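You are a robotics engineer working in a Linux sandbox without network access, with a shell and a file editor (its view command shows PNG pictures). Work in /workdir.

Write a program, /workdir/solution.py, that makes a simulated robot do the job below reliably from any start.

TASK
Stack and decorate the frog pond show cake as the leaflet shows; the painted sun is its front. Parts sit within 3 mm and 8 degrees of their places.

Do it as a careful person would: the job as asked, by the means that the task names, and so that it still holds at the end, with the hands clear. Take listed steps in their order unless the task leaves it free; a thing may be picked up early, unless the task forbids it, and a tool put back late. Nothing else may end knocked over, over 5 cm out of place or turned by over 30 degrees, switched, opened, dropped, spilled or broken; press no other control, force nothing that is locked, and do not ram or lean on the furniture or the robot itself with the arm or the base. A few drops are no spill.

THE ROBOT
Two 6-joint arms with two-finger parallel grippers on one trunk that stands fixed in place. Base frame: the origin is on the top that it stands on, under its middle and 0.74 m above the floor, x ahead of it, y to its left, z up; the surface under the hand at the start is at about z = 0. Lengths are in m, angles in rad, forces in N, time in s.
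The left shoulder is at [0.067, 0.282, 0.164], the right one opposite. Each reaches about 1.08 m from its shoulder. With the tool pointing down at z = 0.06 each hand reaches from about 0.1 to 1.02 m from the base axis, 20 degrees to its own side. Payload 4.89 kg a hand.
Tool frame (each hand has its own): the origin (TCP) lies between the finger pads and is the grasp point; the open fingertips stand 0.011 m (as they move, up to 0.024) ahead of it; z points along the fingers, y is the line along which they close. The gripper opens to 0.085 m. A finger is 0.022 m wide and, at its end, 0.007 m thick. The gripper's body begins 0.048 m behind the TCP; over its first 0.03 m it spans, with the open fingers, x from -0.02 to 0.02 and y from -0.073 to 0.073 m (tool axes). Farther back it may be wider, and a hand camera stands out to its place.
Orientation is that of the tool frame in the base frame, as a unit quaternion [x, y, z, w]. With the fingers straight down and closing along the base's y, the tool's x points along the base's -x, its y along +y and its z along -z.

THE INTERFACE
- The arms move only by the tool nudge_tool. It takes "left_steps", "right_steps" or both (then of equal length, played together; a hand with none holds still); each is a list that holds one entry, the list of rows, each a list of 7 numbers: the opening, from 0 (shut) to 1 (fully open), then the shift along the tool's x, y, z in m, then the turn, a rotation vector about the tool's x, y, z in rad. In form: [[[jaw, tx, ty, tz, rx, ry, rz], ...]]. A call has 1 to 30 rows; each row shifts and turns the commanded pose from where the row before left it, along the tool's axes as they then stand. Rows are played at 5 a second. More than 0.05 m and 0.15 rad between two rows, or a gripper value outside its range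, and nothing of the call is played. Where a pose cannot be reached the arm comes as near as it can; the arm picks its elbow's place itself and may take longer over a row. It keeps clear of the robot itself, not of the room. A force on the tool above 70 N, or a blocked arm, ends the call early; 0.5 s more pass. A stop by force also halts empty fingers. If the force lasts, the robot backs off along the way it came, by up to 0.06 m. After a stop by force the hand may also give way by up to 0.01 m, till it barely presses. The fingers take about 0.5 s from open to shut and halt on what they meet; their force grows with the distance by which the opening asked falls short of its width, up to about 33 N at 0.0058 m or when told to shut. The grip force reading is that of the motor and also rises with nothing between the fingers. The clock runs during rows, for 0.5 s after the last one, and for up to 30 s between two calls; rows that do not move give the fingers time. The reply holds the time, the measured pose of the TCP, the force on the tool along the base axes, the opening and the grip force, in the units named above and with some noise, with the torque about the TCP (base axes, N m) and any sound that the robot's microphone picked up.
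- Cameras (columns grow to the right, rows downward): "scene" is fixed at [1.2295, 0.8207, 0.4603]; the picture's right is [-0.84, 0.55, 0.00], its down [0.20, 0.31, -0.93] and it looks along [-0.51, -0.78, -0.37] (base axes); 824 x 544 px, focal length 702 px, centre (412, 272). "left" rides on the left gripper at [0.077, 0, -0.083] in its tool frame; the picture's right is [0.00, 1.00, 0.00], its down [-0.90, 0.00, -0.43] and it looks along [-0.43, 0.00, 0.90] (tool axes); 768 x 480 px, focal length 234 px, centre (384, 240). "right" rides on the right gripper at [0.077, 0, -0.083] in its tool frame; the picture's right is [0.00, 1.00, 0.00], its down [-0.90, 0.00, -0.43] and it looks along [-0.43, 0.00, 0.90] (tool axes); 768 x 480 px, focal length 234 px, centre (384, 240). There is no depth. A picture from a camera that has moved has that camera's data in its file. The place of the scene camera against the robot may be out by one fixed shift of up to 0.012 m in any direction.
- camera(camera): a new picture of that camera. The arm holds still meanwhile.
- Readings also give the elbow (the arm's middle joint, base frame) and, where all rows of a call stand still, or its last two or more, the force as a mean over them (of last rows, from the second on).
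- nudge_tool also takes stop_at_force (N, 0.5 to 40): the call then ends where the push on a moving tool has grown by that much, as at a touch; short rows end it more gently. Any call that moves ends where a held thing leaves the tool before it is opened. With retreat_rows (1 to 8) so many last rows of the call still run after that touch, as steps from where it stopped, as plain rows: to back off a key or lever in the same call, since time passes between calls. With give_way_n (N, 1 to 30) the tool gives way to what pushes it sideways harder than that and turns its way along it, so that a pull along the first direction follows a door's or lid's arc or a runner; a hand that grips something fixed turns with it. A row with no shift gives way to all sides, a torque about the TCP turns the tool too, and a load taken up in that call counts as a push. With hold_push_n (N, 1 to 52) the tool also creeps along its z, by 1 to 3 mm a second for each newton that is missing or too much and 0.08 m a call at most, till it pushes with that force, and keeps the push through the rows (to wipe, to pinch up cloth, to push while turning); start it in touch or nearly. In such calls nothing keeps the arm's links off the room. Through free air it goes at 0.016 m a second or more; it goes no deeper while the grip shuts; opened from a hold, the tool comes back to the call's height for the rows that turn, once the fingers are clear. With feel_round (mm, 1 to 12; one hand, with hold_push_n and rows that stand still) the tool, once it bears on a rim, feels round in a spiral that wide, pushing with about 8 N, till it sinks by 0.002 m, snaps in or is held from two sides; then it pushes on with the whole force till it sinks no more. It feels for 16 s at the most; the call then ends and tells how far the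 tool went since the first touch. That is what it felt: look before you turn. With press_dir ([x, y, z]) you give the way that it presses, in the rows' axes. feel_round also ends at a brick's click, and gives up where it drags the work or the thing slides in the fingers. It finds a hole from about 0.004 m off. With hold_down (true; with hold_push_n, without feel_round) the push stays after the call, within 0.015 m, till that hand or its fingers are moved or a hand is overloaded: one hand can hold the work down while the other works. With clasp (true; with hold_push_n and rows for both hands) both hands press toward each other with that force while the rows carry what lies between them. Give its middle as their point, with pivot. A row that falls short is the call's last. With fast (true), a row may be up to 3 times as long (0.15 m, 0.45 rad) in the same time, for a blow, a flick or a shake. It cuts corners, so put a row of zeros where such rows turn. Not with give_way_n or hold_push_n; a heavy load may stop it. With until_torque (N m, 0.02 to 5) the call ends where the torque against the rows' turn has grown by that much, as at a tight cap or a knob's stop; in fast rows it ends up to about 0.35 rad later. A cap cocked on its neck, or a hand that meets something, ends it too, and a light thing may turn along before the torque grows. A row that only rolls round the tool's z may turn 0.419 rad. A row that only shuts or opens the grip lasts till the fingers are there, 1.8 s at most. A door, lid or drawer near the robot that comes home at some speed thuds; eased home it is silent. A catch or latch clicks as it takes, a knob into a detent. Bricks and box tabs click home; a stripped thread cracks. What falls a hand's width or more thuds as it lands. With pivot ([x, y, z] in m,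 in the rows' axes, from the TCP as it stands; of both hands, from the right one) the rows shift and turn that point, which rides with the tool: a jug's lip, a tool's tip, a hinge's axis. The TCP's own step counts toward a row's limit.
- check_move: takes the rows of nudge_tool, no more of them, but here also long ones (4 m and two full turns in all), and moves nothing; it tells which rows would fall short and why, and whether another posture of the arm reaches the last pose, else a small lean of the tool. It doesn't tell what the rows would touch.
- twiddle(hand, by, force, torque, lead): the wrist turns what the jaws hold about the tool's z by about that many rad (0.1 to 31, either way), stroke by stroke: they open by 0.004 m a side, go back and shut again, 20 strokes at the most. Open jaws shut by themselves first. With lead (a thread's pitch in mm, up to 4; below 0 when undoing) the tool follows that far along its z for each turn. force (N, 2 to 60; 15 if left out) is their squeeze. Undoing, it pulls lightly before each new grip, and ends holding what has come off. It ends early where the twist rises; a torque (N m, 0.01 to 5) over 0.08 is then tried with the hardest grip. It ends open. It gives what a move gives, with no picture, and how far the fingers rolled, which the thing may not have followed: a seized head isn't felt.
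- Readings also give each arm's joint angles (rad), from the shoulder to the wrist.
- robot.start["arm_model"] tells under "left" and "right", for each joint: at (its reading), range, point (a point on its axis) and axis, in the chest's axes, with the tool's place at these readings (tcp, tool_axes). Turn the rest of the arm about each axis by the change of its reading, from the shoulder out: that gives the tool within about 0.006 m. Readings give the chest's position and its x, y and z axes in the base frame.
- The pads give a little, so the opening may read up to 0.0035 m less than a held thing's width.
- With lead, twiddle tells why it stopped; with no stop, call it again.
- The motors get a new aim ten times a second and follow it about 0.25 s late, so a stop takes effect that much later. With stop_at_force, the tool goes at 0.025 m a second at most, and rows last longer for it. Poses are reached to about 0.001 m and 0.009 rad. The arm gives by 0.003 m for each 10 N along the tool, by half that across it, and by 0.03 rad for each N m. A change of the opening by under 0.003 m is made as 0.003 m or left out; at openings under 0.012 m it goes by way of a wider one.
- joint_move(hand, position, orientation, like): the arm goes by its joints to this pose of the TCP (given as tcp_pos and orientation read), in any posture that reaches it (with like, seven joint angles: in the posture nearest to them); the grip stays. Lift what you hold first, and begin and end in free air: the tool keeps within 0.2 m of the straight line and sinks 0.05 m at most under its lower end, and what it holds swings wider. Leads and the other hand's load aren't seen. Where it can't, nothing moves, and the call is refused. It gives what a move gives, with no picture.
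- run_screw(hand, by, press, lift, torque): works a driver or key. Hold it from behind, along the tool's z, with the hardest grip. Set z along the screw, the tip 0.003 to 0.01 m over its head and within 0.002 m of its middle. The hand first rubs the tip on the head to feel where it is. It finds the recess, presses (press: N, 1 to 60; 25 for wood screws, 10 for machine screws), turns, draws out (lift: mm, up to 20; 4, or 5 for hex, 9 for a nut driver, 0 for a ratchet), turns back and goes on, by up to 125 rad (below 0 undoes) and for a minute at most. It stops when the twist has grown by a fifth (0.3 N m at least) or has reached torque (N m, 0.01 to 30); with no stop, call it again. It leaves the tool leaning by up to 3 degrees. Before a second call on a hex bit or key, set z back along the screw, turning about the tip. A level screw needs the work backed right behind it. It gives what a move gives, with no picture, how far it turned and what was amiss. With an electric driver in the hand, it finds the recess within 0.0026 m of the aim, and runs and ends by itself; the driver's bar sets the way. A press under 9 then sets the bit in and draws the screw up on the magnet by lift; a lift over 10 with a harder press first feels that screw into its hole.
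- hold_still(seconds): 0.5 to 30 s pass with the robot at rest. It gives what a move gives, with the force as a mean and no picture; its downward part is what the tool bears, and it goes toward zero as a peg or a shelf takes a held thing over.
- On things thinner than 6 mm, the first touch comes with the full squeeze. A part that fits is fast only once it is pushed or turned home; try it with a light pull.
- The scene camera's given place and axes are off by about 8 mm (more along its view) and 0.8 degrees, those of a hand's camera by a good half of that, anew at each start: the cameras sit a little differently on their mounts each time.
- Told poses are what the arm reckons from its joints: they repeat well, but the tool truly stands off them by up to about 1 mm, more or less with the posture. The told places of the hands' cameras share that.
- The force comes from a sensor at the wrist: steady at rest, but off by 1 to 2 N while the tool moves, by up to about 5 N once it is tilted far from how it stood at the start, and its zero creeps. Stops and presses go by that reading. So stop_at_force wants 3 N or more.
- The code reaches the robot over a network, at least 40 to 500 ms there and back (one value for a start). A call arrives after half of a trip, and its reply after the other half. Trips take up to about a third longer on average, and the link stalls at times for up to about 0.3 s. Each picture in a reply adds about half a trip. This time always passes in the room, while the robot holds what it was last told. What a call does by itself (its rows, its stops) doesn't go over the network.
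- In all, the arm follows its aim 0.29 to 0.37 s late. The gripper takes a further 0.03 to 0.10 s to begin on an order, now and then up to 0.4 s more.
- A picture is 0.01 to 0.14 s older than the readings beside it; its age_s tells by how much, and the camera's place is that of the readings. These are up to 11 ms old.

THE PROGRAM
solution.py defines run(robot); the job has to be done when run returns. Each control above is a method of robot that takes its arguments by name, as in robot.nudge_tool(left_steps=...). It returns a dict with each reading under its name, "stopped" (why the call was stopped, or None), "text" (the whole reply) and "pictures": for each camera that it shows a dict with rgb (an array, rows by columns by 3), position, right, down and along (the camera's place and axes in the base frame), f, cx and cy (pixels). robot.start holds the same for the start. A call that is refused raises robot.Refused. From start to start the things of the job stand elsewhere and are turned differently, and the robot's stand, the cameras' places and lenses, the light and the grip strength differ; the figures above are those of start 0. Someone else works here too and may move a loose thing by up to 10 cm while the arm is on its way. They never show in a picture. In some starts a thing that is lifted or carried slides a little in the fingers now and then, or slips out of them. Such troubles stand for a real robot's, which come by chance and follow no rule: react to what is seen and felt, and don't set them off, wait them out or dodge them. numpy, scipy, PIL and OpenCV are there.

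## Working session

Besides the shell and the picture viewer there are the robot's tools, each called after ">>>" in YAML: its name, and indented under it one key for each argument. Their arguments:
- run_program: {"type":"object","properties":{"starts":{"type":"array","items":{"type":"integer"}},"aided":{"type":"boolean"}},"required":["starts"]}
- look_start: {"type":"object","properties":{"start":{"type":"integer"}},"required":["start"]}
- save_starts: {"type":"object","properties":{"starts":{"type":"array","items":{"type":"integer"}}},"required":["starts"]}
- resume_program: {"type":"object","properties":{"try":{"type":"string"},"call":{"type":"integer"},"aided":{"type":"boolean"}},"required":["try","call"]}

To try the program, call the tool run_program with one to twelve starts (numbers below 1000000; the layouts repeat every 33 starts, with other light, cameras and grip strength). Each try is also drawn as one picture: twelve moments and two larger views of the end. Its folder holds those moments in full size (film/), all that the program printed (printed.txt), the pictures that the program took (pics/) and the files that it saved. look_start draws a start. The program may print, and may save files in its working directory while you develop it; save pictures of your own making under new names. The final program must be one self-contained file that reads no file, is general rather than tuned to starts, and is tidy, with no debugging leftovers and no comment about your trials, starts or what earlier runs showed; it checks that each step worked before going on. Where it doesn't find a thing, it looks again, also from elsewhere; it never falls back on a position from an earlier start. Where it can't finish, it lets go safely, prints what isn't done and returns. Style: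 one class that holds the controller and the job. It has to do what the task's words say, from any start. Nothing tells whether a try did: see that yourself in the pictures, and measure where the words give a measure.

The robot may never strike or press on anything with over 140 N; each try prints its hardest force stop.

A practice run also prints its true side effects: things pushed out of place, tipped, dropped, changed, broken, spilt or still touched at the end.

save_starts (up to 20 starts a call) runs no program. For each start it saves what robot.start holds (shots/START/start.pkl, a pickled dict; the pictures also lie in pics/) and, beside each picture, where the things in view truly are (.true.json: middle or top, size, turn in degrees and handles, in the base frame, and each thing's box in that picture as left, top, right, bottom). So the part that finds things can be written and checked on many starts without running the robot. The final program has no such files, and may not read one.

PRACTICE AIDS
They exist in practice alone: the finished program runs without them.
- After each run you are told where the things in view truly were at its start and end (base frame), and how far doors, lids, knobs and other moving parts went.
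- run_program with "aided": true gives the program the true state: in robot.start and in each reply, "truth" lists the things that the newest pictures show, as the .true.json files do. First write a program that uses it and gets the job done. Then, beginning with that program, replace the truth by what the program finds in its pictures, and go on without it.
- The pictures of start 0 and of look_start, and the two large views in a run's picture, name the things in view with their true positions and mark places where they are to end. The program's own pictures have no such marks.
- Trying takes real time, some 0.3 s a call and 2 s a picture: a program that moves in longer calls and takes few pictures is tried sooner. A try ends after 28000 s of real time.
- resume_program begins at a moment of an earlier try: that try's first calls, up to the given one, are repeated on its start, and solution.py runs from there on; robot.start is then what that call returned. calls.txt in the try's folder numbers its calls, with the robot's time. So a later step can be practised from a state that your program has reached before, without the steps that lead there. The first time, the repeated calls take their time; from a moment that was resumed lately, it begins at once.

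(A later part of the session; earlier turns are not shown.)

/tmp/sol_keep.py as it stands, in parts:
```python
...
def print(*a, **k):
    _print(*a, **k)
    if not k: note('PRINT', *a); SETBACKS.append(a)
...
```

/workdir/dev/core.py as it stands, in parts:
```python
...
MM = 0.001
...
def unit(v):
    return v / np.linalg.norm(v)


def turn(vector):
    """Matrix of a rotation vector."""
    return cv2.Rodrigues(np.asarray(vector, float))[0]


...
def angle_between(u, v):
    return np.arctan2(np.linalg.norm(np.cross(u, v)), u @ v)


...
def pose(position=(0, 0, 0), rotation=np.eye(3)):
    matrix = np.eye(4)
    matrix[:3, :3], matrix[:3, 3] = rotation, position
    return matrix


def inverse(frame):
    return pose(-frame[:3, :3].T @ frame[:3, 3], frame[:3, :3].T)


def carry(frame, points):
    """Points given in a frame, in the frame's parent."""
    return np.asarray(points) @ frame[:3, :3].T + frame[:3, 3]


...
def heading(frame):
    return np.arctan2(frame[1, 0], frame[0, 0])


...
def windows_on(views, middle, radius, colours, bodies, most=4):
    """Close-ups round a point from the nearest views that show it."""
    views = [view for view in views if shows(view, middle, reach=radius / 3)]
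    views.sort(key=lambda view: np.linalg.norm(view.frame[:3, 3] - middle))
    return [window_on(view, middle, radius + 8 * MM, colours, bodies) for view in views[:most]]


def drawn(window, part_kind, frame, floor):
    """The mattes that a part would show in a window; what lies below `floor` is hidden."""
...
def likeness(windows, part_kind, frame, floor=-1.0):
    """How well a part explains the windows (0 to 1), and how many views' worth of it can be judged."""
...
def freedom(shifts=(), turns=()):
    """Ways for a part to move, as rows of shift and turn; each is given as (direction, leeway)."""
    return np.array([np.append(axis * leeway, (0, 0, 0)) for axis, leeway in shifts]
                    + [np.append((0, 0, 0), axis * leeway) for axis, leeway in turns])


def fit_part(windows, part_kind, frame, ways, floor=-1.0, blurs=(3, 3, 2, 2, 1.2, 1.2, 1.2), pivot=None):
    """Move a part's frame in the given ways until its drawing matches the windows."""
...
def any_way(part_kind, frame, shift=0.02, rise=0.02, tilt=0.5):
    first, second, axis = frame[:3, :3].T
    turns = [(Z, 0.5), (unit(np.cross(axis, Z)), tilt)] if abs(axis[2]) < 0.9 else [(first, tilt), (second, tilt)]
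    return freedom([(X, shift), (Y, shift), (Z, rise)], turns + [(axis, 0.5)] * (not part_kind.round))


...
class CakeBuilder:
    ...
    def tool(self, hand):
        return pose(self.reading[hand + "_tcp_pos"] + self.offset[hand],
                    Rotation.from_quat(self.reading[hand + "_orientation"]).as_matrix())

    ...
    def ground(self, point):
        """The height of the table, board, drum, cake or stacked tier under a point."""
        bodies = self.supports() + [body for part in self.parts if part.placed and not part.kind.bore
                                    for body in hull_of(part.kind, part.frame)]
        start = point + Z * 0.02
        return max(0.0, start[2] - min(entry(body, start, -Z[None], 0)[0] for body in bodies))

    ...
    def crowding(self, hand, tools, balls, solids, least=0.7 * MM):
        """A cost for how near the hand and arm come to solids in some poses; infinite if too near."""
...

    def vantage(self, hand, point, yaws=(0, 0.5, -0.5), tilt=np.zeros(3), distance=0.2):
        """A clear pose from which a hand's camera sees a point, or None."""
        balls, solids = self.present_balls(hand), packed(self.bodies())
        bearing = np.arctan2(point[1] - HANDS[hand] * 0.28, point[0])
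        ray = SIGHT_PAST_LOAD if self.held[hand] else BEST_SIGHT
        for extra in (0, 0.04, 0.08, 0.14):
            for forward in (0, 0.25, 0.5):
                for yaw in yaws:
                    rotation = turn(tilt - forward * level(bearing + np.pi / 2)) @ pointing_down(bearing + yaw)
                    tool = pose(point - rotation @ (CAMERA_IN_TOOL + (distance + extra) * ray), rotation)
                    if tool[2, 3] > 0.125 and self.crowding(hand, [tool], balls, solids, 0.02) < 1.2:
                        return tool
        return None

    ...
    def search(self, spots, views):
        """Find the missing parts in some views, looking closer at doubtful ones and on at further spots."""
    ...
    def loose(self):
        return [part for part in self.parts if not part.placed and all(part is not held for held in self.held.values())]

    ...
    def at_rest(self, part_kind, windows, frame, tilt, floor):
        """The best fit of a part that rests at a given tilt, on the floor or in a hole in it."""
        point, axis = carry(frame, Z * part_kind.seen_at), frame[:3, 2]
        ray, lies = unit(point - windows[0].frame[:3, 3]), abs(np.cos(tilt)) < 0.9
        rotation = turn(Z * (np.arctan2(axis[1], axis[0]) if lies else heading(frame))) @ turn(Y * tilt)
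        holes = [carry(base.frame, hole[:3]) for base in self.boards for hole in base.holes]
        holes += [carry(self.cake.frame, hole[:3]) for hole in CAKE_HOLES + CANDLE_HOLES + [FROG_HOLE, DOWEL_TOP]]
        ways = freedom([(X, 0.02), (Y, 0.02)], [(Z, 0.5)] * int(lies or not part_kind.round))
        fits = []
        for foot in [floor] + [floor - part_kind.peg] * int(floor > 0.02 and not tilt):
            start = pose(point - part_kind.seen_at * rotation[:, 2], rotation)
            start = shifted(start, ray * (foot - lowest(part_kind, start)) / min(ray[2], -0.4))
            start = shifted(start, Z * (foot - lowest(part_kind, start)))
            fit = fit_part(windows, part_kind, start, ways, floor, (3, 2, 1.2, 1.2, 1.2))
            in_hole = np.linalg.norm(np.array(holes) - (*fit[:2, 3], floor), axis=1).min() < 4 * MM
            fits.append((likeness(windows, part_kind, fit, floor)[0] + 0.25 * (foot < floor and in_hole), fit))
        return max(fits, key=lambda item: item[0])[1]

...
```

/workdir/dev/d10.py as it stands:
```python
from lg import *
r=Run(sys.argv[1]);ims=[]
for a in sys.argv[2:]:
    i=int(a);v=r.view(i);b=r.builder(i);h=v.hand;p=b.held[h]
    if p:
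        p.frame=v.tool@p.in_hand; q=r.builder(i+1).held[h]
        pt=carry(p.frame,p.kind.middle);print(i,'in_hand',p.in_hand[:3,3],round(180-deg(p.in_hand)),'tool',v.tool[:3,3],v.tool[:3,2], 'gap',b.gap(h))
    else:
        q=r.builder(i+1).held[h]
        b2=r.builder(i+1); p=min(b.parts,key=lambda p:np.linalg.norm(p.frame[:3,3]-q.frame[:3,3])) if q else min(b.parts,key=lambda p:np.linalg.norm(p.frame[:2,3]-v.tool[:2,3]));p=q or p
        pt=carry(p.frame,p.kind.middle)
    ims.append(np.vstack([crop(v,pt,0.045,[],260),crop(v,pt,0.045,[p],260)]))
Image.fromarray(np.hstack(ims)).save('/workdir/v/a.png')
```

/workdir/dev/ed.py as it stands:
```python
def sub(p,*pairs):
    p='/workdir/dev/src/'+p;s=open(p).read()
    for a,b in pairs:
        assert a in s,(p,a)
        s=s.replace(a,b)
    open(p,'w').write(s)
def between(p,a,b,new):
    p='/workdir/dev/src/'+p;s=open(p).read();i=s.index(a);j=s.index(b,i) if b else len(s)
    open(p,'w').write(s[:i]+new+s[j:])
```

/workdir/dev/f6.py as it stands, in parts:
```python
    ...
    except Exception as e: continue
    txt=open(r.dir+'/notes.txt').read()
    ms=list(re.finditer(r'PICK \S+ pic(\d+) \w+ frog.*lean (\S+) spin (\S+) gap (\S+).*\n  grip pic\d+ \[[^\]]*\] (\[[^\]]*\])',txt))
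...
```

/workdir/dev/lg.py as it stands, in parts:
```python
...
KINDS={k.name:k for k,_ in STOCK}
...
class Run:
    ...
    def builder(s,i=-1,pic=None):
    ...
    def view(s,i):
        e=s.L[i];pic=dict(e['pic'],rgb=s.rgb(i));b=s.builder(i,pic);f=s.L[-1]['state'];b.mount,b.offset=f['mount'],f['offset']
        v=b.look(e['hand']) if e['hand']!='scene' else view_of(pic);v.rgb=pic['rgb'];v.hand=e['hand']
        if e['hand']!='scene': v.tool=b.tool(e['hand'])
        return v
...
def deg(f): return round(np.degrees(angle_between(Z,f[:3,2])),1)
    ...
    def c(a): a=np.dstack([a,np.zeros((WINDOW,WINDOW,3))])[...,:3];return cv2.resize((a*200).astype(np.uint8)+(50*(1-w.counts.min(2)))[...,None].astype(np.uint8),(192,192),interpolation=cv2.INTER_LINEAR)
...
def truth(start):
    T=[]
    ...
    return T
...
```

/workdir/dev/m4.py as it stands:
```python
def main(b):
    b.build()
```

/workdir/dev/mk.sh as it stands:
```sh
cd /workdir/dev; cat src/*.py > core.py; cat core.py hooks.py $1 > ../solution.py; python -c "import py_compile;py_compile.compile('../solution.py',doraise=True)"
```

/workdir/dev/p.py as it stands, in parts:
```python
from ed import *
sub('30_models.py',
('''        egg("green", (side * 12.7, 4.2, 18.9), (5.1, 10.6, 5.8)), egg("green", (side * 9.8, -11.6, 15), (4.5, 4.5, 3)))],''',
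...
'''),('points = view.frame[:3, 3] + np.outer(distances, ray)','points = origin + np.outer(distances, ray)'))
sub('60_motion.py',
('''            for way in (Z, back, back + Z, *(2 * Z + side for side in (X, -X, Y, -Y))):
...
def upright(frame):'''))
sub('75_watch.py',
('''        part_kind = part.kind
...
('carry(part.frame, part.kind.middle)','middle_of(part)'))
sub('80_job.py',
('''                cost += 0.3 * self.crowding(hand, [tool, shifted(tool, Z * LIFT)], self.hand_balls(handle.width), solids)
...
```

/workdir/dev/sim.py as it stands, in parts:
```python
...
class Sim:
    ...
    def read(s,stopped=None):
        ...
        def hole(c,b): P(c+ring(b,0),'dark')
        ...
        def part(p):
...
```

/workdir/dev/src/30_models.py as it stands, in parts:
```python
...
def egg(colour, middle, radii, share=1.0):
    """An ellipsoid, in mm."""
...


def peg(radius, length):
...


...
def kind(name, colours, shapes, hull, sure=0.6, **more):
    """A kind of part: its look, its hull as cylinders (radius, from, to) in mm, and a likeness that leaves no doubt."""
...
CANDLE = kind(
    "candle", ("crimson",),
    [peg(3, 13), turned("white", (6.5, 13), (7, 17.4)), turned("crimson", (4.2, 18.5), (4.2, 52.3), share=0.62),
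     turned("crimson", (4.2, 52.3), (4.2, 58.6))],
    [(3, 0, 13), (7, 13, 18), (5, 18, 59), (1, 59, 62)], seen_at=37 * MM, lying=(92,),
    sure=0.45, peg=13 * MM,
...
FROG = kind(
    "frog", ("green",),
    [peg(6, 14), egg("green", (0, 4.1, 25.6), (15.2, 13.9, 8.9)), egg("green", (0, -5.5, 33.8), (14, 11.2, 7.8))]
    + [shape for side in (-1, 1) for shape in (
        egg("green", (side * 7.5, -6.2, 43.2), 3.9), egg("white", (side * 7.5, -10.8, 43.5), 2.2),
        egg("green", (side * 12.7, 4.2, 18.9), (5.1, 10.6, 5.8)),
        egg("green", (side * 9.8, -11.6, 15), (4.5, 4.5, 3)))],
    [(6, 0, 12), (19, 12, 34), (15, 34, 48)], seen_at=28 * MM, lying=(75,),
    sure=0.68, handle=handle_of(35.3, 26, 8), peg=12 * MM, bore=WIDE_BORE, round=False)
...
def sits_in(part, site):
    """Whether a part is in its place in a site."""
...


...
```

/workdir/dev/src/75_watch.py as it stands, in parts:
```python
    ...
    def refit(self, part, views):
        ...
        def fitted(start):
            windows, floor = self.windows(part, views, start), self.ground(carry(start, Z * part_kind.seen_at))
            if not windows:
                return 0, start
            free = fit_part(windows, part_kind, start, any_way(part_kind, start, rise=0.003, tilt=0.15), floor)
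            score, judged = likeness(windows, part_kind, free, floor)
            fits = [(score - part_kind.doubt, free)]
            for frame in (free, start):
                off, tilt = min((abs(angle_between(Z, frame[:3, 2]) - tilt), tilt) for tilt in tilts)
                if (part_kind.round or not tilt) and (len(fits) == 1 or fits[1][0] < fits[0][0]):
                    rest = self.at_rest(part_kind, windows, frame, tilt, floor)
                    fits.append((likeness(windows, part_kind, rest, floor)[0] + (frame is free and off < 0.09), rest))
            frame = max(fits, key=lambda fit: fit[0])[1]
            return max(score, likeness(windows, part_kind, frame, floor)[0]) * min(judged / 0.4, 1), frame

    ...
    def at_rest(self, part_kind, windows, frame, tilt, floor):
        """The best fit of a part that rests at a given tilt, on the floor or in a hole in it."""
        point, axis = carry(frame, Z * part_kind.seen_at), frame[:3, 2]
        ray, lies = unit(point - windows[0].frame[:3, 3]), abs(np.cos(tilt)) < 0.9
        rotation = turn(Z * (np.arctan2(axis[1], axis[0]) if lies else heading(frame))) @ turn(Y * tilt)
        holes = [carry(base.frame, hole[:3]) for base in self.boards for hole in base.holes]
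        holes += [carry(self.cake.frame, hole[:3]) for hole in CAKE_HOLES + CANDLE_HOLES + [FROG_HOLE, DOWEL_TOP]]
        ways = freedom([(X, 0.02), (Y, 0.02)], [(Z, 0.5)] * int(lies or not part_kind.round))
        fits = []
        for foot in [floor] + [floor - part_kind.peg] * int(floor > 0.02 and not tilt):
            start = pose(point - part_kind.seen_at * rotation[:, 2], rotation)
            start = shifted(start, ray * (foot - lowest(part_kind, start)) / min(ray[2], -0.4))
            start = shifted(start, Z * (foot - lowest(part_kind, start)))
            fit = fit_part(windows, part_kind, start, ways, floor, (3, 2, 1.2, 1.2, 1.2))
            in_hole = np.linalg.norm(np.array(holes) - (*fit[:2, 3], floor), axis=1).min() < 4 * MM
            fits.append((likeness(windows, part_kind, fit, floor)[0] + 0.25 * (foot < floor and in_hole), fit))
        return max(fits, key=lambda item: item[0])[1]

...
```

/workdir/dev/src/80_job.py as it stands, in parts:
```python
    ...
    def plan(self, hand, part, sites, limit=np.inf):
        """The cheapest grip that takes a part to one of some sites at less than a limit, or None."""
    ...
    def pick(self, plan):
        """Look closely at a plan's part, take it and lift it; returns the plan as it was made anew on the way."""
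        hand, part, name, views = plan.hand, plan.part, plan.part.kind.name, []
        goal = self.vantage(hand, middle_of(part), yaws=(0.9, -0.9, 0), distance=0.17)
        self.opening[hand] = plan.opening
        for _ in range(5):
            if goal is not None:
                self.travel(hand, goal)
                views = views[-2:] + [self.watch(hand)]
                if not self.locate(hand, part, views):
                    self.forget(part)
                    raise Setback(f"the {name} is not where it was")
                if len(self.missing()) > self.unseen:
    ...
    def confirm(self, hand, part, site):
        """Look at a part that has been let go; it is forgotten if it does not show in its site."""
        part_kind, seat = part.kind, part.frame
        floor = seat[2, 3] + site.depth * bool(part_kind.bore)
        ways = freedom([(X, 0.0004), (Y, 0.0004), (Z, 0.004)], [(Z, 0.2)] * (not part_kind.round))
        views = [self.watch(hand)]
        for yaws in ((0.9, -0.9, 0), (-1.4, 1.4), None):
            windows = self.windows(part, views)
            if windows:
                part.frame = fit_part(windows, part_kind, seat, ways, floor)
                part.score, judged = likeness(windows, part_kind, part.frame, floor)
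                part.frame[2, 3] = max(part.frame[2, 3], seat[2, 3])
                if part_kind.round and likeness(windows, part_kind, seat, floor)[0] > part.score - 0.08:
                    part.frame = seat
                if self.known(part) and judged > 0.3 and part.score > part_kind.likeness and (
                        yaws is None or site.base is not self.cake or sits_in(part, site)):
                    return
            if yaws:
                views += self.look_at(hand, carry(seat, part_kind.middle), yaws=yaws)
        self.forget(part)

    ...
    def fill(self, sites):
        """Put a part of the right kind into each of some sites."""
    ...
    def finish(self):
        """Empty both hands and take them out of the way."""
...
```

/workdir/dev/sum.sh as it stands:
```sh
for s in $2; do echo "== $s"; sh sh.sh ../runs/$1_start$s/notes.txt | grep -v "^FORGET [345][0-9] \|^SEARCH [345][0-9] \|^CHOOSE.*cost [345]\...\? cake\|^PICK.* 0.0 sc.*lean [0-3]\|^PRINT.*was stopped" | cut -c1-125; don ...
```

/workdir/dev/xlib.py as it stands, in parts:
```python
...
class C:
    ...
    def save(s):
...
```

```bash
cd /workdir/dev; cat > e.py <<'EOF'
from ed import *
sub('75_watch.py',
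('''                    rest = self.at_rest(part_kind, windows, frame, tilt, floor)
                    fits.append((likeness(windows, part_kind, rest, floor)[0] + (frame is free and off < 0.09), rest))
''','''                    merit, rest = self.at_rest(part_kind, windows, frame, tilt, floor)
                    fits.append((merit + (frame is free and off < 0.09), rest))
'''),
('''        """The best fit of a part that rests at a given tilt, on the floor or in a hole in it."""''',
 '''        """The best fit of a part at a given tilt, on the floor or (more likely) in a hole in it, after its merit."""'''),
('''+ 0.25 * (foot < floor and in_hole), fit))
        return max(fits, key=lambda item: item[0])[1]''','''+ 0.25 * (foot < floor and in_hole), fit))
        return max(fits, key=lambda item: item[0])'''))
EOF
python d10.py 028_start135 97 98 100 101 102 110 111
```

```text
102 in_hand [0.0069 0.     0.0442] 30 tool [0.7647 0.3284 0.1064] [ 0.2646 -0.4281 -0.8641] gap 0.0345
111 in_hand [-0.0284  0.      0.0337] 60 tool [0.7725 0.3301 0.1064] [ 0.     -0.8668 -0.4986] gap 0.0339
```

View /workdir/v/a.png

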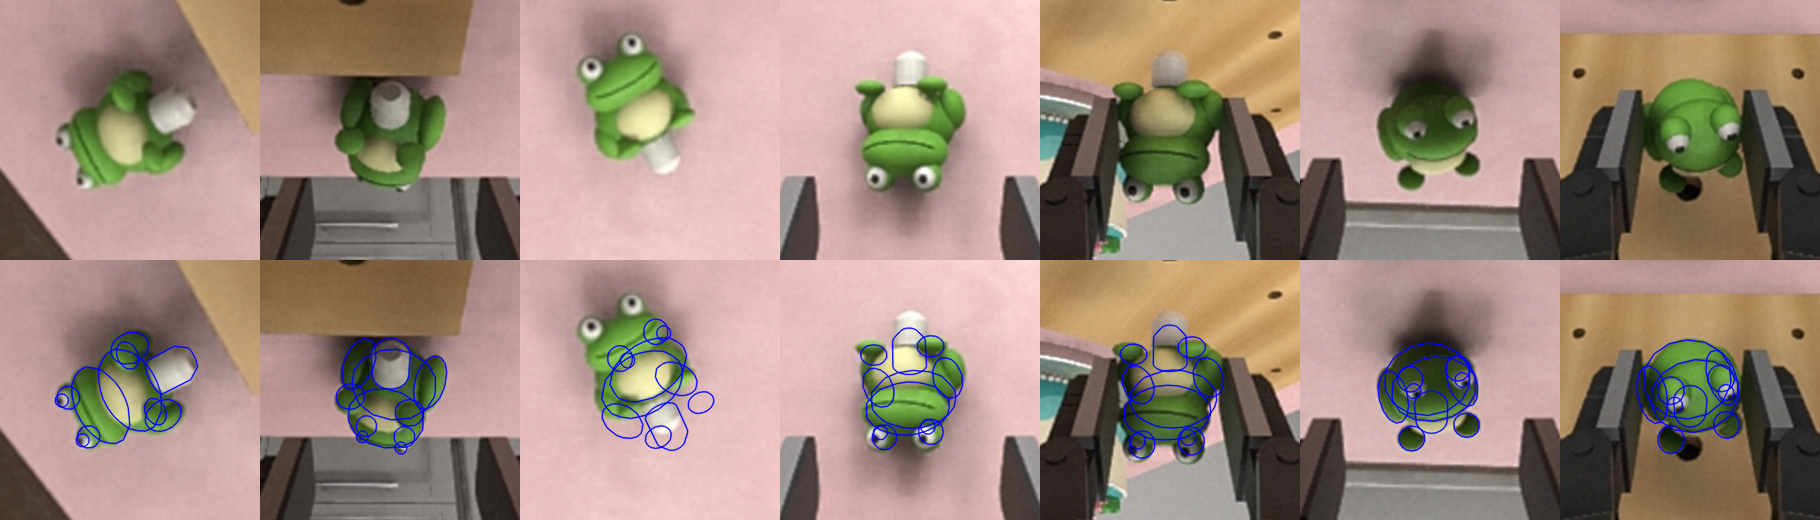

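```bash
cd /workdir/dev; cat f6.py; grep -h "PICK.* frog" ../runs/0[12]*/notes.txt -H | awk '$0 !~ /\] 0.0 sc/' | sed 's/..\/runs\///; s/\/notes.txt//' | cut -c1-130
```

```text
from lg import *
import re
for name in sys.argv[1:]:
    try: r=Run(name)
    except Exception as e: continue
    txt=open(r.dir+'/notes.txt').read()
    ms=list(re.finditer(r'PICK \S+ pic(\d+) \w+ frog.*lean (\S+) spin (\S+) gap (\S+).*\n  grip pic\d+ \[[^\]]*\] (\[[^\]]*\])',txt))
    if not ms: continue
    m=ms[-1];b=r.builder(-1);p=[p for p in b.parts if p.kind is FROG]
    if not p: continue
    off=np.degrees(heading(inverse(b.cake.frame)@p[0].frame))
    b0=r.builder(int(ms[0][1])+1);p0=[p for p in b0.parts if p.kind is FROG][0]
    T=[t for t in truth(int(name.split('start')[1])) if 'frog' in t['name']]
    ty=[v for k,v in T[0].items() if 'turn' in k or 'yaw' in k][0] if T else np.nan
    print(name,'final est %.1f'%off,'lean',m[2],'spin',m[3],'gap',m[4],m[5],'pick est-true %.1f'%((np.degrees(heading(p0.frame))-ty+180)%360-180),'moved %.0f'%(np.linalg.norm(p0.frame[:2,3]-T[0]['centre'][:2])*1e3 if T else -1))
011_start36:PICK 766-778 pic107 left frog [958.5 384.   18.6] 92.8 sc 0.7 lean 105 spin 165 gap 34.3 Fz -0.3
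011_start36:PICK 784-795 pic110 left frog [903.6 461.1  11.9] 87.5 sc 0.71 lean 45 spin 166 gap 34.3 Fz 0.5
011_start45:PICK 365-373 pic85 left frog [895.2 236.   19.3] 93.7 sc 0.9 lean 105 spin 44 gap 34.3 Fz -0.4
011_start45:PICK 379-390 pic88 left frog [875.9 460.7  11.8] 85.7 sc 0.9 lean 30 spin -11 gap 34.3 Fz -1.3
015_start47:PICK 385-397 pic92 left frog [556.3 278.4  14.3] 89.3 sc 0.8 lean 45 spin -131 gap 34.4 Fz -0.8
015_start48:PICK 412-426 pic101 left frog [624.9 243.1  20.7] 98.6 sc 0.89 lean 120 spin -81 gap 34.4 Fz -1.2
017_start73:PICK 403-415 pic93 right frog [750.2 217.2  18.2] 91.9 sc 0.9 lean 75 spin 95 gap 34.8 Fz 0.4
017_start73:PICK 436-447 pic100 right frog [ 555.4 -312.8   20.6] 96.0 sc 0.9 lean 45 spin -60 gap 35.5 Fz -2.4
022_start69:PICK 887-897 pic111 left frog [936.3 384.1  20.2] 92.9 sc 0.71 lean 105 spin 168 gap 34.7 Fz -0.6
022_start69:PICK 903-911 pic114 left frog [748.1 494.3  11.8] 90.0 sc 0.7 lean 45 spin 165 gap 34.0 Fz -0.5
025_start77:PICK 419-428 pic101 left frog [885.4 269.9  18.1] 94.9 sc 0.9 lean 105 spin 54 gap 34.7 Fz 0.8
025_start77:PICK 435-446 pic104 left frog [829.2 491.9  18.3] 93.2 sc 0.9 lean 60 spin 47 gap 34.4 Fz -1.5
027_start102:PICK 507-515 pic95 left frog [957.8 384.5  19.2] 93.9 sc 0.74 lean 120 spin 167 gap 34.5 Fz -0.3
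027_start102:PICK 521-529 pic98 left frog [746.  526.1   9.4] 79.7 sc 0.68 lean 30 spin 165 gap 33.5 Fz -0.5
027_start80:PICK 373-391 pic89 left frog [555.2 276.8  18. ] 94.9 sc 0.84 lean 45 spin -130 gap 34.3 Fz -0.9
027_start81:PICK 385-394 pic81 left frog [624.8 242.8  21. ] 98.1 sc 0.9 lean 105 spin -79 gap 34.4 Fz -1.1
027_start81:PICK 400-409 pic84 left frog [586.9 317.4  18.8] 95.4 sc 0.93 lean 60 spin -106 gap 34.0 Fz -0.7
028_start111:PICK 415-426 pic90 left frog [886.8 236.1  19.4] 93.3 sc 0.91 lean 120 spin 45 gap 33.9 Fz -1.2
028_start111:PICK 432-440 pic93 left frog [682.8 499.1  18.9] 93.0 sc 0.9 lean 45 spin 46 gap 34.6 Fz 1.3
028_start135:PICK 506-514 pic98 left frog [935.6 386.1  19.1] 93.3 sc 0.73 lean 120 spin 163 gap 33.9 Fz -0.4
028_start135:PICK 521-532 pic101 left frog [870.8 523.4   3.4] 77.4 sc 0.68 lean 30 spin 166 gap 34.5 Fz -2.1
028_start135:PICK 905-915 pic110 left frog [868.8 525.8  20.3] 97.5 sc 0.75 lean 60 spin -14 gap 33.9 Fz -2.1
```

```bash
cd /workdir/dev; python e.py; sh mk.sh m4.py; cat > g5.py <<'EOF'
from lg import *
import re
cases=[]
for d in sorted(glob.glob('/workdir/runs/0[12]*_start*')):
    if not os.path.exists(d+'/notes.txt') or d[-12:].split('/')[-1][:3]<'015': continue
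    txt=open(d+'/notes.txt').read()
    for m in re.finditer(r'PICK \S+ pic(\d+) (\w+) frog \[.*\] (\S+) sc (\S+)',txt):
        cases.append((os.path.basename(d),int(m[1]),float(m[3]),float(m[4]),m.start()==txt.index(re.search(r'PICK \S+ pic\d+ \w+ frog',txt)[0])))
out=[]
for name,i,tilt,sc,first in cases:
    try:
        r=Run(name); b=r.builder(i+1); p=[q for q in b.parts if q.kind is FROG][0]
        b0=r.builder(i); b0.mount,b0.offset=r.L[-1]['state']['mount'],r.L[-1]['state']['offset']
        views=[r.view(i-1),r.view(i)]; frame=p.frame
        bodies=b0.bodies(*[q for q in b0.parts if q.kind is FROG])
        W=windows_on(views,carry(frame,FROG.middle),FROG.radius,('green','white'),bodies)
        T=[t for t in truth(int(name.split('start')[1])) if 'frog' in t['name']]
        ty=[v for k,v in T[0].items() if 'turn' in k or 'yaw' in k][0] if T and first and tilt==0 and np.linalg.norm(frame[:2,3]-T[0]['centre'][:2])<0.006 else np.nan
        out.append(Record(name=name,i=i,W=W,frame=frame,floor=b0.ground(carry(frame,Z*FROG.seen_at)),tilt=tilt,ty=ty,sc=sc))
    except Exception as e: print(name,repr(e))
pickle.dump(out,open('g5.pkl','wb')); print(len(out),sum(c.tilt>0 for c in out),sum(c.ty==c.ty for c in out))
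L=[c for c in out if c.tilt>0]
def c3(a): return cv2.resize((np.dstack([a[...,1],a[...,0],a[...,1]])*230).astype(np.uint8),(110,110))
Image.fromarray(np.vstack([np.hstack([c3(c.W[k].seen) for c in L[-16:]]) for k in (0,1)])).save('/workdir/v/a.png')
EOF
python g5.py
```

```text
017_start73 IndexError('list index out of range')
70 18 0
```

View /workdir/v/a.png

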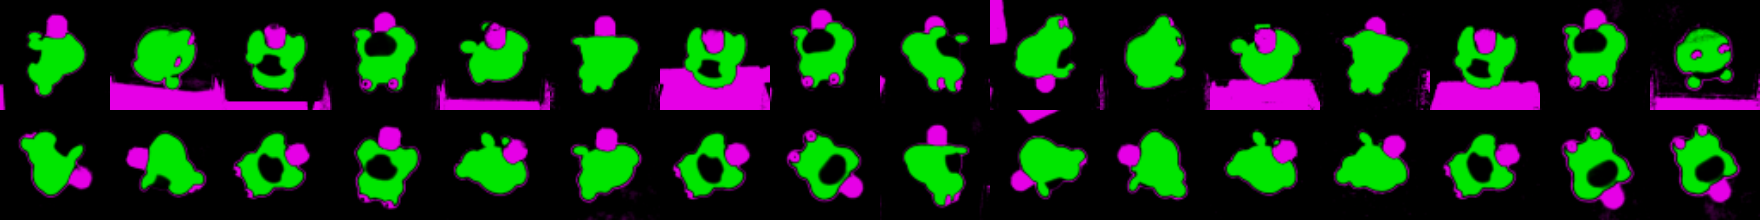

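```bash
cd /workdir/dev; python f6.py 027_start8? 026* | head; python - <<'EOF'
from lg import *
print([t for t in truth(79) if 'frog' in t['name']], glob.glob('/workdir/shots/*')[:3])
EOF
cat > g6.py <<'EOF'
from lg import *
from multiprocessing import Pool
C=pickle.load(open('g5.pkl','rb'))
L=[c for c in C if c.tilt>0]; U=[c for c in C if c.tilt==0][-14:]
def model(P):
    belly,body,head,eye,ball,leg,foot=P[0:5],P[5:10],P[10:15],P[15:19],P[19:23],P[23:29],P[29:35]
    e=lambda c,q: egg(c,(0,q[0],q[1]),q[2:])
    return kind('frog',('green','white'),[peg(P[35],14),e('green',body),e(None,belly),e('green',head)]+[s for side in(-1,1) for s in(
      egg('green',(side*eye[0],eye[1],eye[2]),eye[3]),egg('white',(side*ball[0],ball[1],ball[2]),ball[3]),
      egg('green',(side*leg[0],leg[1],leg[2]),leg[3:]),egg('green',(side*foot[0],foot[1],foot[2]),foot[3:]))],
      [(6,0,12),(19,12,34),(15,34,48)],round=False)
P=np.array([-5,22,10,6.5,7.5, 4.1,25.6,15.2,13.9,8.9, -5.5,33.8,14,11.2,7.8, 7.5,-6.2,43.2,3.9, 7.5,-10.8,43.5,2.2, 12.7,4.2,18.9,5.1,10.6,5.8, 9.8,-11.6,15,4.5,4.5,3, 6.])
def refit(c,k):
    if c.tilt>0:
        ax=c.frame[:3,2];mid=carry(c.frame,k.middle);a=unit(np.cross(Z,ax))
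        f=pose(mid,turn(a*(np.radians(94)-angle_between(Z,ax))))@pose(-mid)@c.frame
        c.frame=fit_part(c.W,k,f,any_way(k,f,rise=0.004,tilt=0.15),c.floor)
    else: c.frame=fit_part(c.W,k,c.frame,freedom([(X,0.02),(Y,0.02)],[(Z,0.5)]),c.floor,(2,1.2,1.2))
def res(P,cs):
    k=model(P); return np.concatenate([cv2.GaussianBlur((drawn(w,k,c.frame,c.floor)-w.seen)*w.counts,(0,0),1.0).ravel() for c in cs for w in c.W])
P0=P.copy()
for it in range(7):
    k=model(P)
    for c in L+U: refit(c,k)
    print(it,np.mean([likeness(c.W,k,c.frame,c.floor)[0] for c in L]).round(3),np.mean([likeness(c.W,k,c.frame,c.floor)[0] for c in U]).round(3),flush=True)
    for rep in range(2):
        r=res(P,L+U); J=np.array([(res(P+d,L+U)-res(P-d,L+U))/1.0 for d in np.eye(len(P))*0.5])
        P=P-np.linalg.solve(J@J.T+3*np.eye(len(P)),J@r+1.0*(P-P0))
print(P.round(1).tolist()); k=model(P); pickle.dump(P,open('g6.pkl','wb'))
for c in L: print(c.name,c.i,c.tilt,c.sc,'->',deg(c.frame),round(c.frame[2,3]*1e3,1),likeness(c.W,k,c.frame,c.floor)[0].round(2))
EOF
export OMP_NUM_THREADS=1; time python g6.py
```

```text
[] ['/workdir/shots/3', '/workdir/shots/23', '/workdir/shots/33']
0 0.79 0.901
1 0.822 0.91
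2 0.834 0.911
3 0.841 0.914
4 0.845 0.915
5 0.846 0.915
6 0.846 0.916
[-11.1, 21.6, 9.5, 3.6, 7.5, 2.5, 24.1, 15.1, 15.5, 11.8, -5.6, 34.4, 13.8, 10.9, 8.5, 7.6, -6.6, 43.2, 3.8, 7.7, -10.6, 43.7, 2.2, 12.8, 4.1, 19.7, 4.7, 10.7, 6.7, 9.7, -11.4, 15.5, 4.7, 4.7, 2.5, 5.4]
015_start47 92 89.3 0.8 -> 94.7 18.2 0.86
015_start48 101 98.6 0.89 -> 96.2 19.9 0.89
017_start73 93 91.9 0.9 -> 90.2 16.5 0.84
017_start73 100 96.0 0.9 -> 96.3 20.5 0.84
022_start69 111 92.9 0.71 -> 96.4 21.4 0.83
022_start69 114 90.0 0.7 -> 96.4 17.3 0.81
025_start77 101 94.9 0.9 -> 95.1 18.2 0.87
025_start77 104 93.2 0.9 -> 94.4 18.1 0.89
027_start102 95 93.9 0.74 -> 95.1 19.8 0.85
027_start102 98 79.7 0.68 -> 96.8 20.2 0.79
027_start80 89 94.9 0.84 -> 94.4 19.3 0.88
027_start81 81 98.1 0.9 -> 96.3 19.1 0.89
027_start81 84 95.4 0.93 -> 94.3 18.3 0.88
028_start111 90 93.3 0.91 -> 94.6 19.8 0.89
028_start111 93 93.0 0.9 -> 93.9 18.9 0.9
028_start135 98 93.3 0.73 -> 95.3 20.1 0.84
028_start135 101 77.4 0.68 -> 96.9 14.7 0.73
028_start135 110 97.5 0.75 -> 98.3 20.4 0.76Traceback (most recent call last):
  File "/workdir/dev/f6.py", line 13, in <module>
    T=[t for t in truth(int(name.split('start')[1])) if 'frog' in t['name']]
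                        ~~~^^^^^^^^^^^^^^^^^^^^^^^^
ValueError: invalid literal for int() with base 10: '8?'

real	0m36.564s
user	0m34.940s
sys	0m1.440s
```

```bash
cd /workdir/dev; cat > g7.py <<'EOF'
exec(open('g6.py').read().split('P0=P.copy()')[0])
k=model(pickle.load(open('g6.pkl','rb')))
U=[c for c in C if c.tilt==0]
def green(w): return Record(**{**vars(w),'colours':('green',),'seen':w.seen[...,:1],'counts':w.counts[...,:1]})
ways=freedom([(X,0.02),(Y,0.02)],[(Z,0.5)]); R=[]
for c in U:
    G=[green(w) for w in c.W]; row=[]
    for W,kk in ((G,FROG),(G,k),(c.W,k)):
        f=fit_part(W,kk,c.frame,ways,c.floor,(2,1.2,1.2,1.2)); fs=[fit_part([w],kk,c.frame,ways,c.floor,(2,1.2,1.2,1.2)) for w in W]
        d=inverse(c.frame)@f
        row+=[np.degrees(heading(d)),d[0,3]*1e3,d[1,3]*1e3,np.degrees(heading(inverse(fs[0])@fs[-1])),likeness(W,kk,f,c.floor)[0]]
    R.append(row)
R=np.array(R); print(len(R)); print(R.mean(0).reshape(3,5).round(2)); print(R.std(0).reshape(3,5).round(2)); print(np.abs(R).max(0).reshape(3,5).round(2)); print(R.min(0)[4::5])
EOF
python g7.py; grep -l frog ../shots/*/pics/*.true.json | head -3
```

```text
52
[[ 0.02 -0.01  0.   -0.21  0.94]
 [-0.07  0.    0.05 -0.05  0.95]
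 [-0.14  0.    0.04 -0.    0.91]]
[[0.2  0.03 0.02 0.81 0.02]
 [0.63 0.08 0.07 0.46 0.02]
 [0.79 0.07 0.06 0.72 0.02]]
[[0.96 0.12 0.07 2.58 0.97]
 [1.48 0.17 0.2  1.09 0.98]
 [2.08 0.14 0.14 2.08 0.97]]
[0.8857 0.9185 0.8566]
```

```bash
cd /workdir/dev; cat > e.py <<'EOF'
from ed import *
sub('75_watch.py',
('''            fits.append((likeness(windows, part_kind, fit, floor)[0] + 0.25 * (foot < floor and in_hole), fit))
        return max(fits, key=lambda item: item[0])''','''            fits.append((likeness(windows, part_kind, fit, floor)[0], foot < floor and in_hole, fit))
        score, in_hole, fit = max(fits, key=lambda item: item[0] + 0.25 * item[1])
        return score + 0.1 * in_hole, fit'''),
('''        """The best fit of a part at a given tilt, on the floor or (more likely) in a hole in it, after its merit."""''',
 '''        """The merit and frame of the best fit of a part at a given tilt, on the floor or (likelier) in a hole."""'''))
sub('30_models.py',
('''    "frog", ("green",),
    [peg(6, 14), egg("green", (0, 4.1, 25.6), (15.2, 13.9, 8.9)), egg("green", (0, -5.5, 33.8), (14, 11.2, 7.8))]
    + [shape for side in (-1, 1) for shape in (
        egg("green", (side * 7.5, -6.2, 43.2), 3.9), egg("white", (side * 7.5, -10.8, 43.5), 2.2),
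        egg("green", (side * 12.7, 4.2, 18.9), (5.1, 10.6, 5.8)),
        egg("green", (side * 9.8, -11.6, 15), (4.5, 4.5, 3)))],
    [(6, 0, 12), (19, 12, 34), (15, 34, 48)], seen_at=28 * MM, lying=(75,),''',
'''    "frog", ("green", "white"),
    [peg(5.4, 14), egg("green", (0, 2.5, 24.1), (15.1, 15.5, 11.8)), egg(None, (0, -11.1, 21.6), (9.5, 3.6, 7.5)),
     egg("green", (0, -5.6, 34.4), (13.8, 10.9, 8.5))]
    + [shape for side in (-1, 1) for shape in (
        egg("green", (side * 7.6, -6.6, 43.2), 3.8), egg("white", (side * 7.7, -10.6, 43.7), 2.2),
        egg("green", (side * 12.8, 4.1, 19.7), (4.7, 10.7, 6.7)),
        egg("green", (side * 9.7, -11.4, 15.5), (4.7, 4.7, 2.5)))],
    [(6, 0, 12), (19, 12, 34), (15, 34, 48)], seen_at=28 * MM, lying=(95,),'''))
sub('60_motion.py',
('''    def vantage(self, hand, point, yaws=(0, 0.5, -0.5), tilt=np.zeros(3), distance=0.2):
        """A clear pose from which a hand's camera sees a point, or None."""''',
'''    def vantage(self, hand, point, yaws=(0, 0.5, -0.5), tilt=np.zeros(3), distance=0.2, unlike=np.zeros(3)):
        """A clear pose from which a hand's camera sees a point, with its y axis unlike a given one; or None."""'''),
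('''                    if tool[2, 3] > 0.125 and self.crowding(hand, [tool], balls, solids, 0.02) < 1.2:''',
'''                    if (tool[2, 3] > 0.125 and rotation[:, 1] @ unlike < 0.85
                            and self.crowding(hand, [tool], balls, solids, 0.02) < 1.2):'''))
sub('80_job.py',
("yaws=(0.9, -0.9, 0), distance=0.17)\n        self.opening[hand] = plan.opening","yaws=(0.9, -0.9, 0), distance=0.17, unlike=plan.tool[:3, 1])\n        self.opening[hand] = plan.opening"),
('''                part.frame[2, 3] = max(part.frame[2, 3], seat[2, 3])
                if part_kind.round and likeness(windows, part_kind, seat, floor)[0] > part.score - 0.08:
                    part.frame = seat
''','''                free = fit_part(windows, part_kind, part.frame, any_way(part_kind, seat, 0.005, 0.003, 0.2), floor)
                free_score = likeness(windows, part_kind, free, floor)[0]
                part.frame[2, 3] = max(part.frame[2, 3], seat[2, 3])
                if free_score > part.score + 0.12:
                    part.score, part.frame = free_score, free
                elif part_kind.round and likeness(windows, part_kind, seat, floor)[0] > part.score - 0.08:
                    part.frame = seat
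'''),
('''"""Look at a part that has been let go; it is forgotten if it does not show in its site."""''',
 '''"""Look at how a part sits that has been let go; it is forgotten if it does not show at its site."""'''))
EOF
python e.py; sh mk.sh m4.py; awk 'length>120' core.py; sed -n '/def search(/,$p' src/70_survey.py; cat m5.py m6.py | head -40
```

```text
    def search(self, spots, views):
        """Find the missing parts in some views, looking closer at doubtful ones and on at further spots."""
        spots, checked = list(spots), []
        while True:
            self.discover(views)
            doubtful = [part for part in self.loose() if part.score < part.kind.sure and len(checked) < 8
                        and all(np.linalg.norm(middle_of(part) - point) > 0.03 for point in checked)]
            if doubtful:
                checked.append(middle_of(doubtful[0]))
                for yaws in ((0.9, 0.4, 0), (-0.9, -0.4, 1.6)):
                    views = views + self.look_at(self.hands_for(checked[-1])[0], checked[-1], yaws=yaws, distance=0.19)
                self.forget(doubtful[0])
            elif self.missing() and spots:
                hand, point, yaws = min(spots, key=lambda spot: spot[0] != self.side_of(self.missing()[0]))
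                spots = [spot for spot in spots if spot[1] is not point]
                views = views + self.look_at(hand, point, yaws=yaws, distance=0.27)
            else:
                break
        self.unseen = len(self.missing())

    def hands_for(self, point):
        """Both hands, the one on a point's side first."""
        return sorted(HANDS, key=lambda hand: -HANDS[hand] * point[1])

    def side_of(self, part_kind):
        """The hand on whose side a missing part is likelier: where it was last seen, or where its fellows are."""
        if self.last_seen is not None:
            return self.hands_for(self.last_seen)[0]
        return self.hands_for(sum((part.frame[:3, 3] for part in self.parts if part.kind is part_kind), np.zeros(3)))[0]

    def search_again(self):
        """Look round the place where a part was last seen, then over the whole table."""
        point = self.cake.frame[:3, 3] if self.last_seen is None else self.last_seen
        hand = self.hands_for(point)[0]
        views = [view for yaws in ((0.6, 0, 1.2), (-0.9, -1.4, -0.4))
                 for view in self.look_at(hand, point, yaws=yaws, distance=0.27)]
        self.check_supports(hand, views[-1:])
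        spots = [(hand, *spot) for hand in HANDS for spot in self.lookouts(hand)]
        self.search(sorted(spots, key=lambda spot: np.linalg.norm(spot[1] - point)),
                    [view for view in views if not self.cake_strayed(view)])

    def discover(self, views):
        """Add the missing parts that these views show, the clearest first."""
        unsure = []
        for colour in dict.fromkeys(colour for part_kind in self.missing() for colour in part_kind.signs):
            tried = []
            for point in blobs(views, colour, self.bodies()) if self.wanted(colour) else ():
                if self.wanted(colour) and self.in_the_open(point) and all(
                        np.linalg.norm(point - other) > 0.01 for other in tried):
                    tried.append(point)
                    part = self.identify(views, point, colour)
                    if part and part.score > part.kind.sure:
                        self.adopt(part)
                    elif part and part.score > part.kind.likeness:
                        unsure.append(part)
        for part in sorted(unsure, key=lambda part: -part.score / part.kind.sure):
            self.adopt(part)

    def identify(self, views, point, colour):
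        """The part that shows a colour at a point; if none of its kind is missing, it may oust a less likely one."""
        part = recognise(views, point, kinds_showing(colour), self.bodies(), self.ground)
        if part and all(part.kind is not part_kind for part_kind in self.missing()):
            rivals = [other for other in self.loose()
                      if other.kind is part.kind and max(other.score, part.kind.sure) < part.score - 0.03]
            if not rivals:
                return recognise(views, point, self.wanted(colour), self.bodies(), self.ground)
            self.forget(min(rivals, key=lambda other: other.score))
        return part

    def wanted(self, colour):
        """The missing kinds that can be spotted by a colour."""
        return [part_kind for part_kind in kinds_showing(colour) if any(part_kind is other for other in self.missing())]

    def in_the_open(self, point):
        """Whether a point lies over the table and in nothing that is known."""
        return (min(distance_to(body, point) for body in self.bodies()) > MM
                and min(distance_to(body, point) for body in self.barriers()) > 0.012
                and (np.abs(carry(inverse(self.table.frame), point)[:2]) < self.table.half).all())

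    def adopt(self, part):
        if any(part.kind is part_kind for part_kind in self.missing()) and self.in_the_open(
                carry(part.frame, Z * part.kind.seen_at)):
            self.parts.append(Record(**vars(part), placed=False))


KNOWN={43: ([[0.99943, -0.03385, 0.0, 0.57181], [0.03385, 0.99943, 0.0, 0.02306], [0.0, 0.0, 1.0, 0.0], [0.0, 0.0, 0.0, 1.0]], [0.775, 0.034]), 40: ([[0.99843, -0.05605, 0.0, 0.35306], [0.05605, 0.99843, 0.0, 0.13776], [0.0, 0.0, 1.0, 0.0], [0.0, 0.0, 0.0, 1.0]], [0.585, 0.056])}
def main(b):
    for hand in HANDS:
        tool=b.tool(hand);b.move(hand,[shifted(tool,Z*(0.45-tool[2,3]))],still=0)
    c=b.rough_cake();s=min(KNOWN,key=lambda s:np.linalg.norm(c[:2,3]-KNOWN[s][1]));L=np.array(KNOWN[s][0])
    note(b.robot.start['arm_model'])
    sheet_=L@pose(rotation=turn(-Y*LEAFLET_LEAN))
    def go(hand,*js):
        j0=joints_for(hand,b.tool(hand),slack=True)
        b.play(hand,thinned(b.tool(hand),[arm_at(hand,j)[0] for j in joint_path([j0,*js])]))
    for hand,bearings,l0,l1 in ((('right',(-0.044,-0.011,0.022,0.054,0.115,0.22,0.365),1.05,1.33),) if s==43 else (('left',(-0.2,0,0.3,0.6),0.35,1.0),)):
        side=HANDS[hand];C=carry(sheet_,np.array((0,side*0.212,0.306)))
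        for bearing in bearings:
            J=lambda lean:np.array([bearing,lean,0.6,-1.4,0,0])
            if bearing==bearings[0]:
                j0=joints_for(hand,b.tool(hand),slack=True);go(hand,np.array([bearing,0.2,1.2,-0.6,0,0]),J(0.3))
            go(hand,J(l0))
            for lean in np.arange(l0,l1,0.02):
                st=b.play(hand,[arm_at(hand,J(x))[0] for x in lean+np.linspace(0.005,0.02,4)],still=1)
                if st: break
            q=b.reading[hand+'_joint angles'];j=joints_for(hand,b.tool(hand),slack=True)
            ahead=level(j[0]);inw=-side*level(j[0]+np.pi/2);ax=ahead*np.sin(j[1])+Z*np.cos(j[1]);Q=C-SHOULDER*(1,side,1)
            arm=arm_at(hand,j)[1];body=solid(sheet_@pose((0,0,0.153)),(0.0,0.212,0.153),())
            note(hand,bearing,'cmd',round(lean+0.02,3),'q',q[:4],'inward',mm(Q@inw),'v',mm(Q@np.cross(ax,inw)),'along',mm(Q@ax),'model',mm((distance_to(body,arm[:,:3])-arm[:,3]).min()),st and st[:90])
            b.robot.camera(camera='scene')
            go(hand,J(l0))
def main(b):
    b.survey()
```

```bash
cd /workdir/dev; ls; head -c 600 m30.py; echo; head -c 600 m31.py; echo; head -c 600 m7.py; cat mk.sh; python - <<'EOF'
from lg import *
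r=Run('028_start111')
b=r.builder(113); b.mount,b.offset=r.L[-1]['state']['mount'],r.L[-1]['state']['offset']
p=[q for q in b.parts if q.kind is CANDLE and not q.placed][0]
print(b.refit(p,[r.view(112),r.view(113)]),p.frame[:3,3],deg(p.frame),p.score)
print([(i,e['n']) for i,e in enumerate(r.L)][-6:])
EOF
```

```text
a1.py
a10.py
a2.py
a3.py
a4.py
a5.py
a6.py
a7.py
a8.py
a9.py
b1.py
b2.py
b3.py
b4.py
b5.py
b6.py
b7.py
b8.py
b9.py
ba.py
c1.py
c10.py
c2.py
c3.py
c4.py
c5.py
c6.py
c7.py
c8.py
c9.py
calL0.npy
core.py
core_old.py
d1.py
d10.py
d2.py
d3.py
d4.py
d5.py
d6.py
d7.py
d8.py
d9.py
dry.py
dryall.sh
e.py
e1.py
e10.py
e11.py
e12.py
e2.py
e3.py
e4.py
e5.py
e6.py
e7.py
e8.py
e9.py
ed.py
f1.py
f2.py
f3.py
f4.py
f5.py
f6.py
f7.py
f8.py
f9.py
fixed.pkl
g1.pkl
g1.py
g2.py
g3.py
g4.pkl
g4.py
g5.pkl
g5.py
g6.pkl
g6.py
g7.py
hooks.py
kin.py
lg.py
m1.py
m2.py
m3.py
m30.py
m31.py
m4.py
m5.py
m6.py
m7.py
meas.py
mk.sh
mkcore.sh
mkview.py
mkw.py
mkworlds.py
o1.txt
o2.txt
o_a.txt
o_b.txt
opt.py
opt2.py
p.py
sh.sh
sh2.sh
sim.py
sl.py
src
src_011
src_026
stuck19_lily.pkl
stuck1_lily.pkl
stuck20_small.pkl
stuck24_lily.pkl
stuck27_lily.pkl
stuck27_pilla.pkl
stuck27_small.pkl
stuck29_lily.pkl
stuck7_lily.pkl
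sum.sh
t0.py
t1.py
t10.py
t11.py
t12.py
t2.py
t3.py
t4.py
t5.py
t6.py
t7.py
t8.py
t9.py
tints.pkl
vu.py
w1.pkl
w10.pkl
w11.pkl
w12.pkl
w13.pkl
w16.pkl
w17.pkl
w18.pkl
w19.pkl
w2.pkl
w20.pkl
w21.pkl
w22.pkl
w23.pkl
w24.pkl
w25.pkl
w26.pkl
w27.pkl
w28.pkl
w29.pkl
w3.pkl
w30.pkl
w31.pkl
w32.pkl
w4.pkl
w5.pkl
w6.pkl
w7.pkl
w8.pkl
w9.pkl
wl.py
xlib.py
def main(b):
    st=pickle.loads(bytes.fromhex(STATE))
    for k in('opening','mount','offset','cake','table','leaflet','boards','marks','unseen'): setattr(b,k,st[k])
    b.parts=[Record(**{**p,'kind':KINDS[p['kind']]}) for p in st['parts']]
    h='left';goal=np.array(GOAL)
    def rep(tag):
        j=joints_for(h,b.tool(h),slack=True);S=b.barriers();arm=arm_at(h,j)[1];D=np.array([distance_to(s,arm[:,:3])-arm[:,3] for s in S]);a,k=np.unravel_index(D.argmin(),D.shape)
        _print(tag,mm(b.tool(h)[:3,3]),j.round(3),np.round(b.reading['left_joint angles'],3),b.reading['left_elbow'],a,k,mm(D.mi
STATE='800495da290000000000007d94288c057061727473945d94287d94288c046b696e64948c0b6d6964646c652074696572948c056672616d65948c166e756d70792e5f636f72652e6d756c74696172726179948c0c5f7265636f6e7374727563749493948c056e756d7079948c076e6461727261799493944b0085944301629487945294284b014b044b048694680a8c0564747970659493948c02663894898887945294284b038c013c944e4e4e4affffffff4affffffff4b00749462894380ed9ef2e05cffef3f07179027346718bf6d119f9ee68a89bf99b9b7fc88dbe53f07179027346718bf1e704c5a16ffef3f4169a78dd1918ebf54d702a0089fd3bf6d119f9ee68a893f4169a78dd1918e3f0b0f3f3b73feef3fc025caf187f9393f0000000000000000000
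def main(b):
    b.move('left',[pose((0.45,0.35,0.5),pointing_down(0))])
    b.move('left',[pose((0.42,0.6,0.5),pointing_down(0.3))]); b.look('left')
    b.move('left',[pose((0.33,0.72,0.42),pointing_down(0.9))]); b.look('left')
    b.move('right',[shifted(b.tool('right'),Z*0.15),pose((0.40,-0.33,0.48),pointing_down(0))]); b.look('right')
cd /workdir/dev; cat src/*.py > core.py; cat core.py hooks.py $1 > ../solution.py; python -c "import py_compile;py_compile.compile('../solution.py',doraise=True)"
True [ 0.8038 -0.1467  0.0116] 0.0 0.7056886
[(113, 537), (114, 545), (115, 554), (116, 556), (117, 558), (118, 560)]
```

```bash
cd /workdir/dev; cat > mkres.py <<'EOF'
import sys,pickle
from lg import Run
r=Run(sys.argv[1]); i=int(sys.argv[2]); st=r.L[i]['state']
open('mres.py','w').write(f"STATE='{pickle.dumps(st).hex()}'\n"+'''def load(b):
    st=pickle.loads(bytes.fromhex(STATE))
    for k in('opening','mount','offset','cake','table','leaflet','boards','marks','unseen','mishaps'): setattr(b,k,st[k])
    b.parts=[Record(**{**p,'kind':KINDS[p['kind']]}) for p in st['parts']]
    b.held={h:None if j is None else b.parts[j] for h,j in st['held'].items()}
def rest(b):
    steps=b.steps()
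    for sites,_ in steps:
        for site in sites: site.filled=any(p.placed and p.kind is site.kind and sits_in(p,site) for p in b.parts)
    for sites,b.marks in steps:
        if not all(s.filled for s in sites): b.fill(sites)
    b.finish()
'''+sys.stdin.read())
print('call',r.L[i]['n']-1)
EOF
python mkres.py 028_start111 115 <<'EOF'
def main(b):
    load(b); p=b.loose()[0]; site=[s for ss,_ in b.steps() for s in ss if s.kind is CANDLE and sits_in(p,s)][0]
    b.confirm('right',p,site); rest(b)
EOF
sh mk.sh mres.py
```

```text
call 553
```

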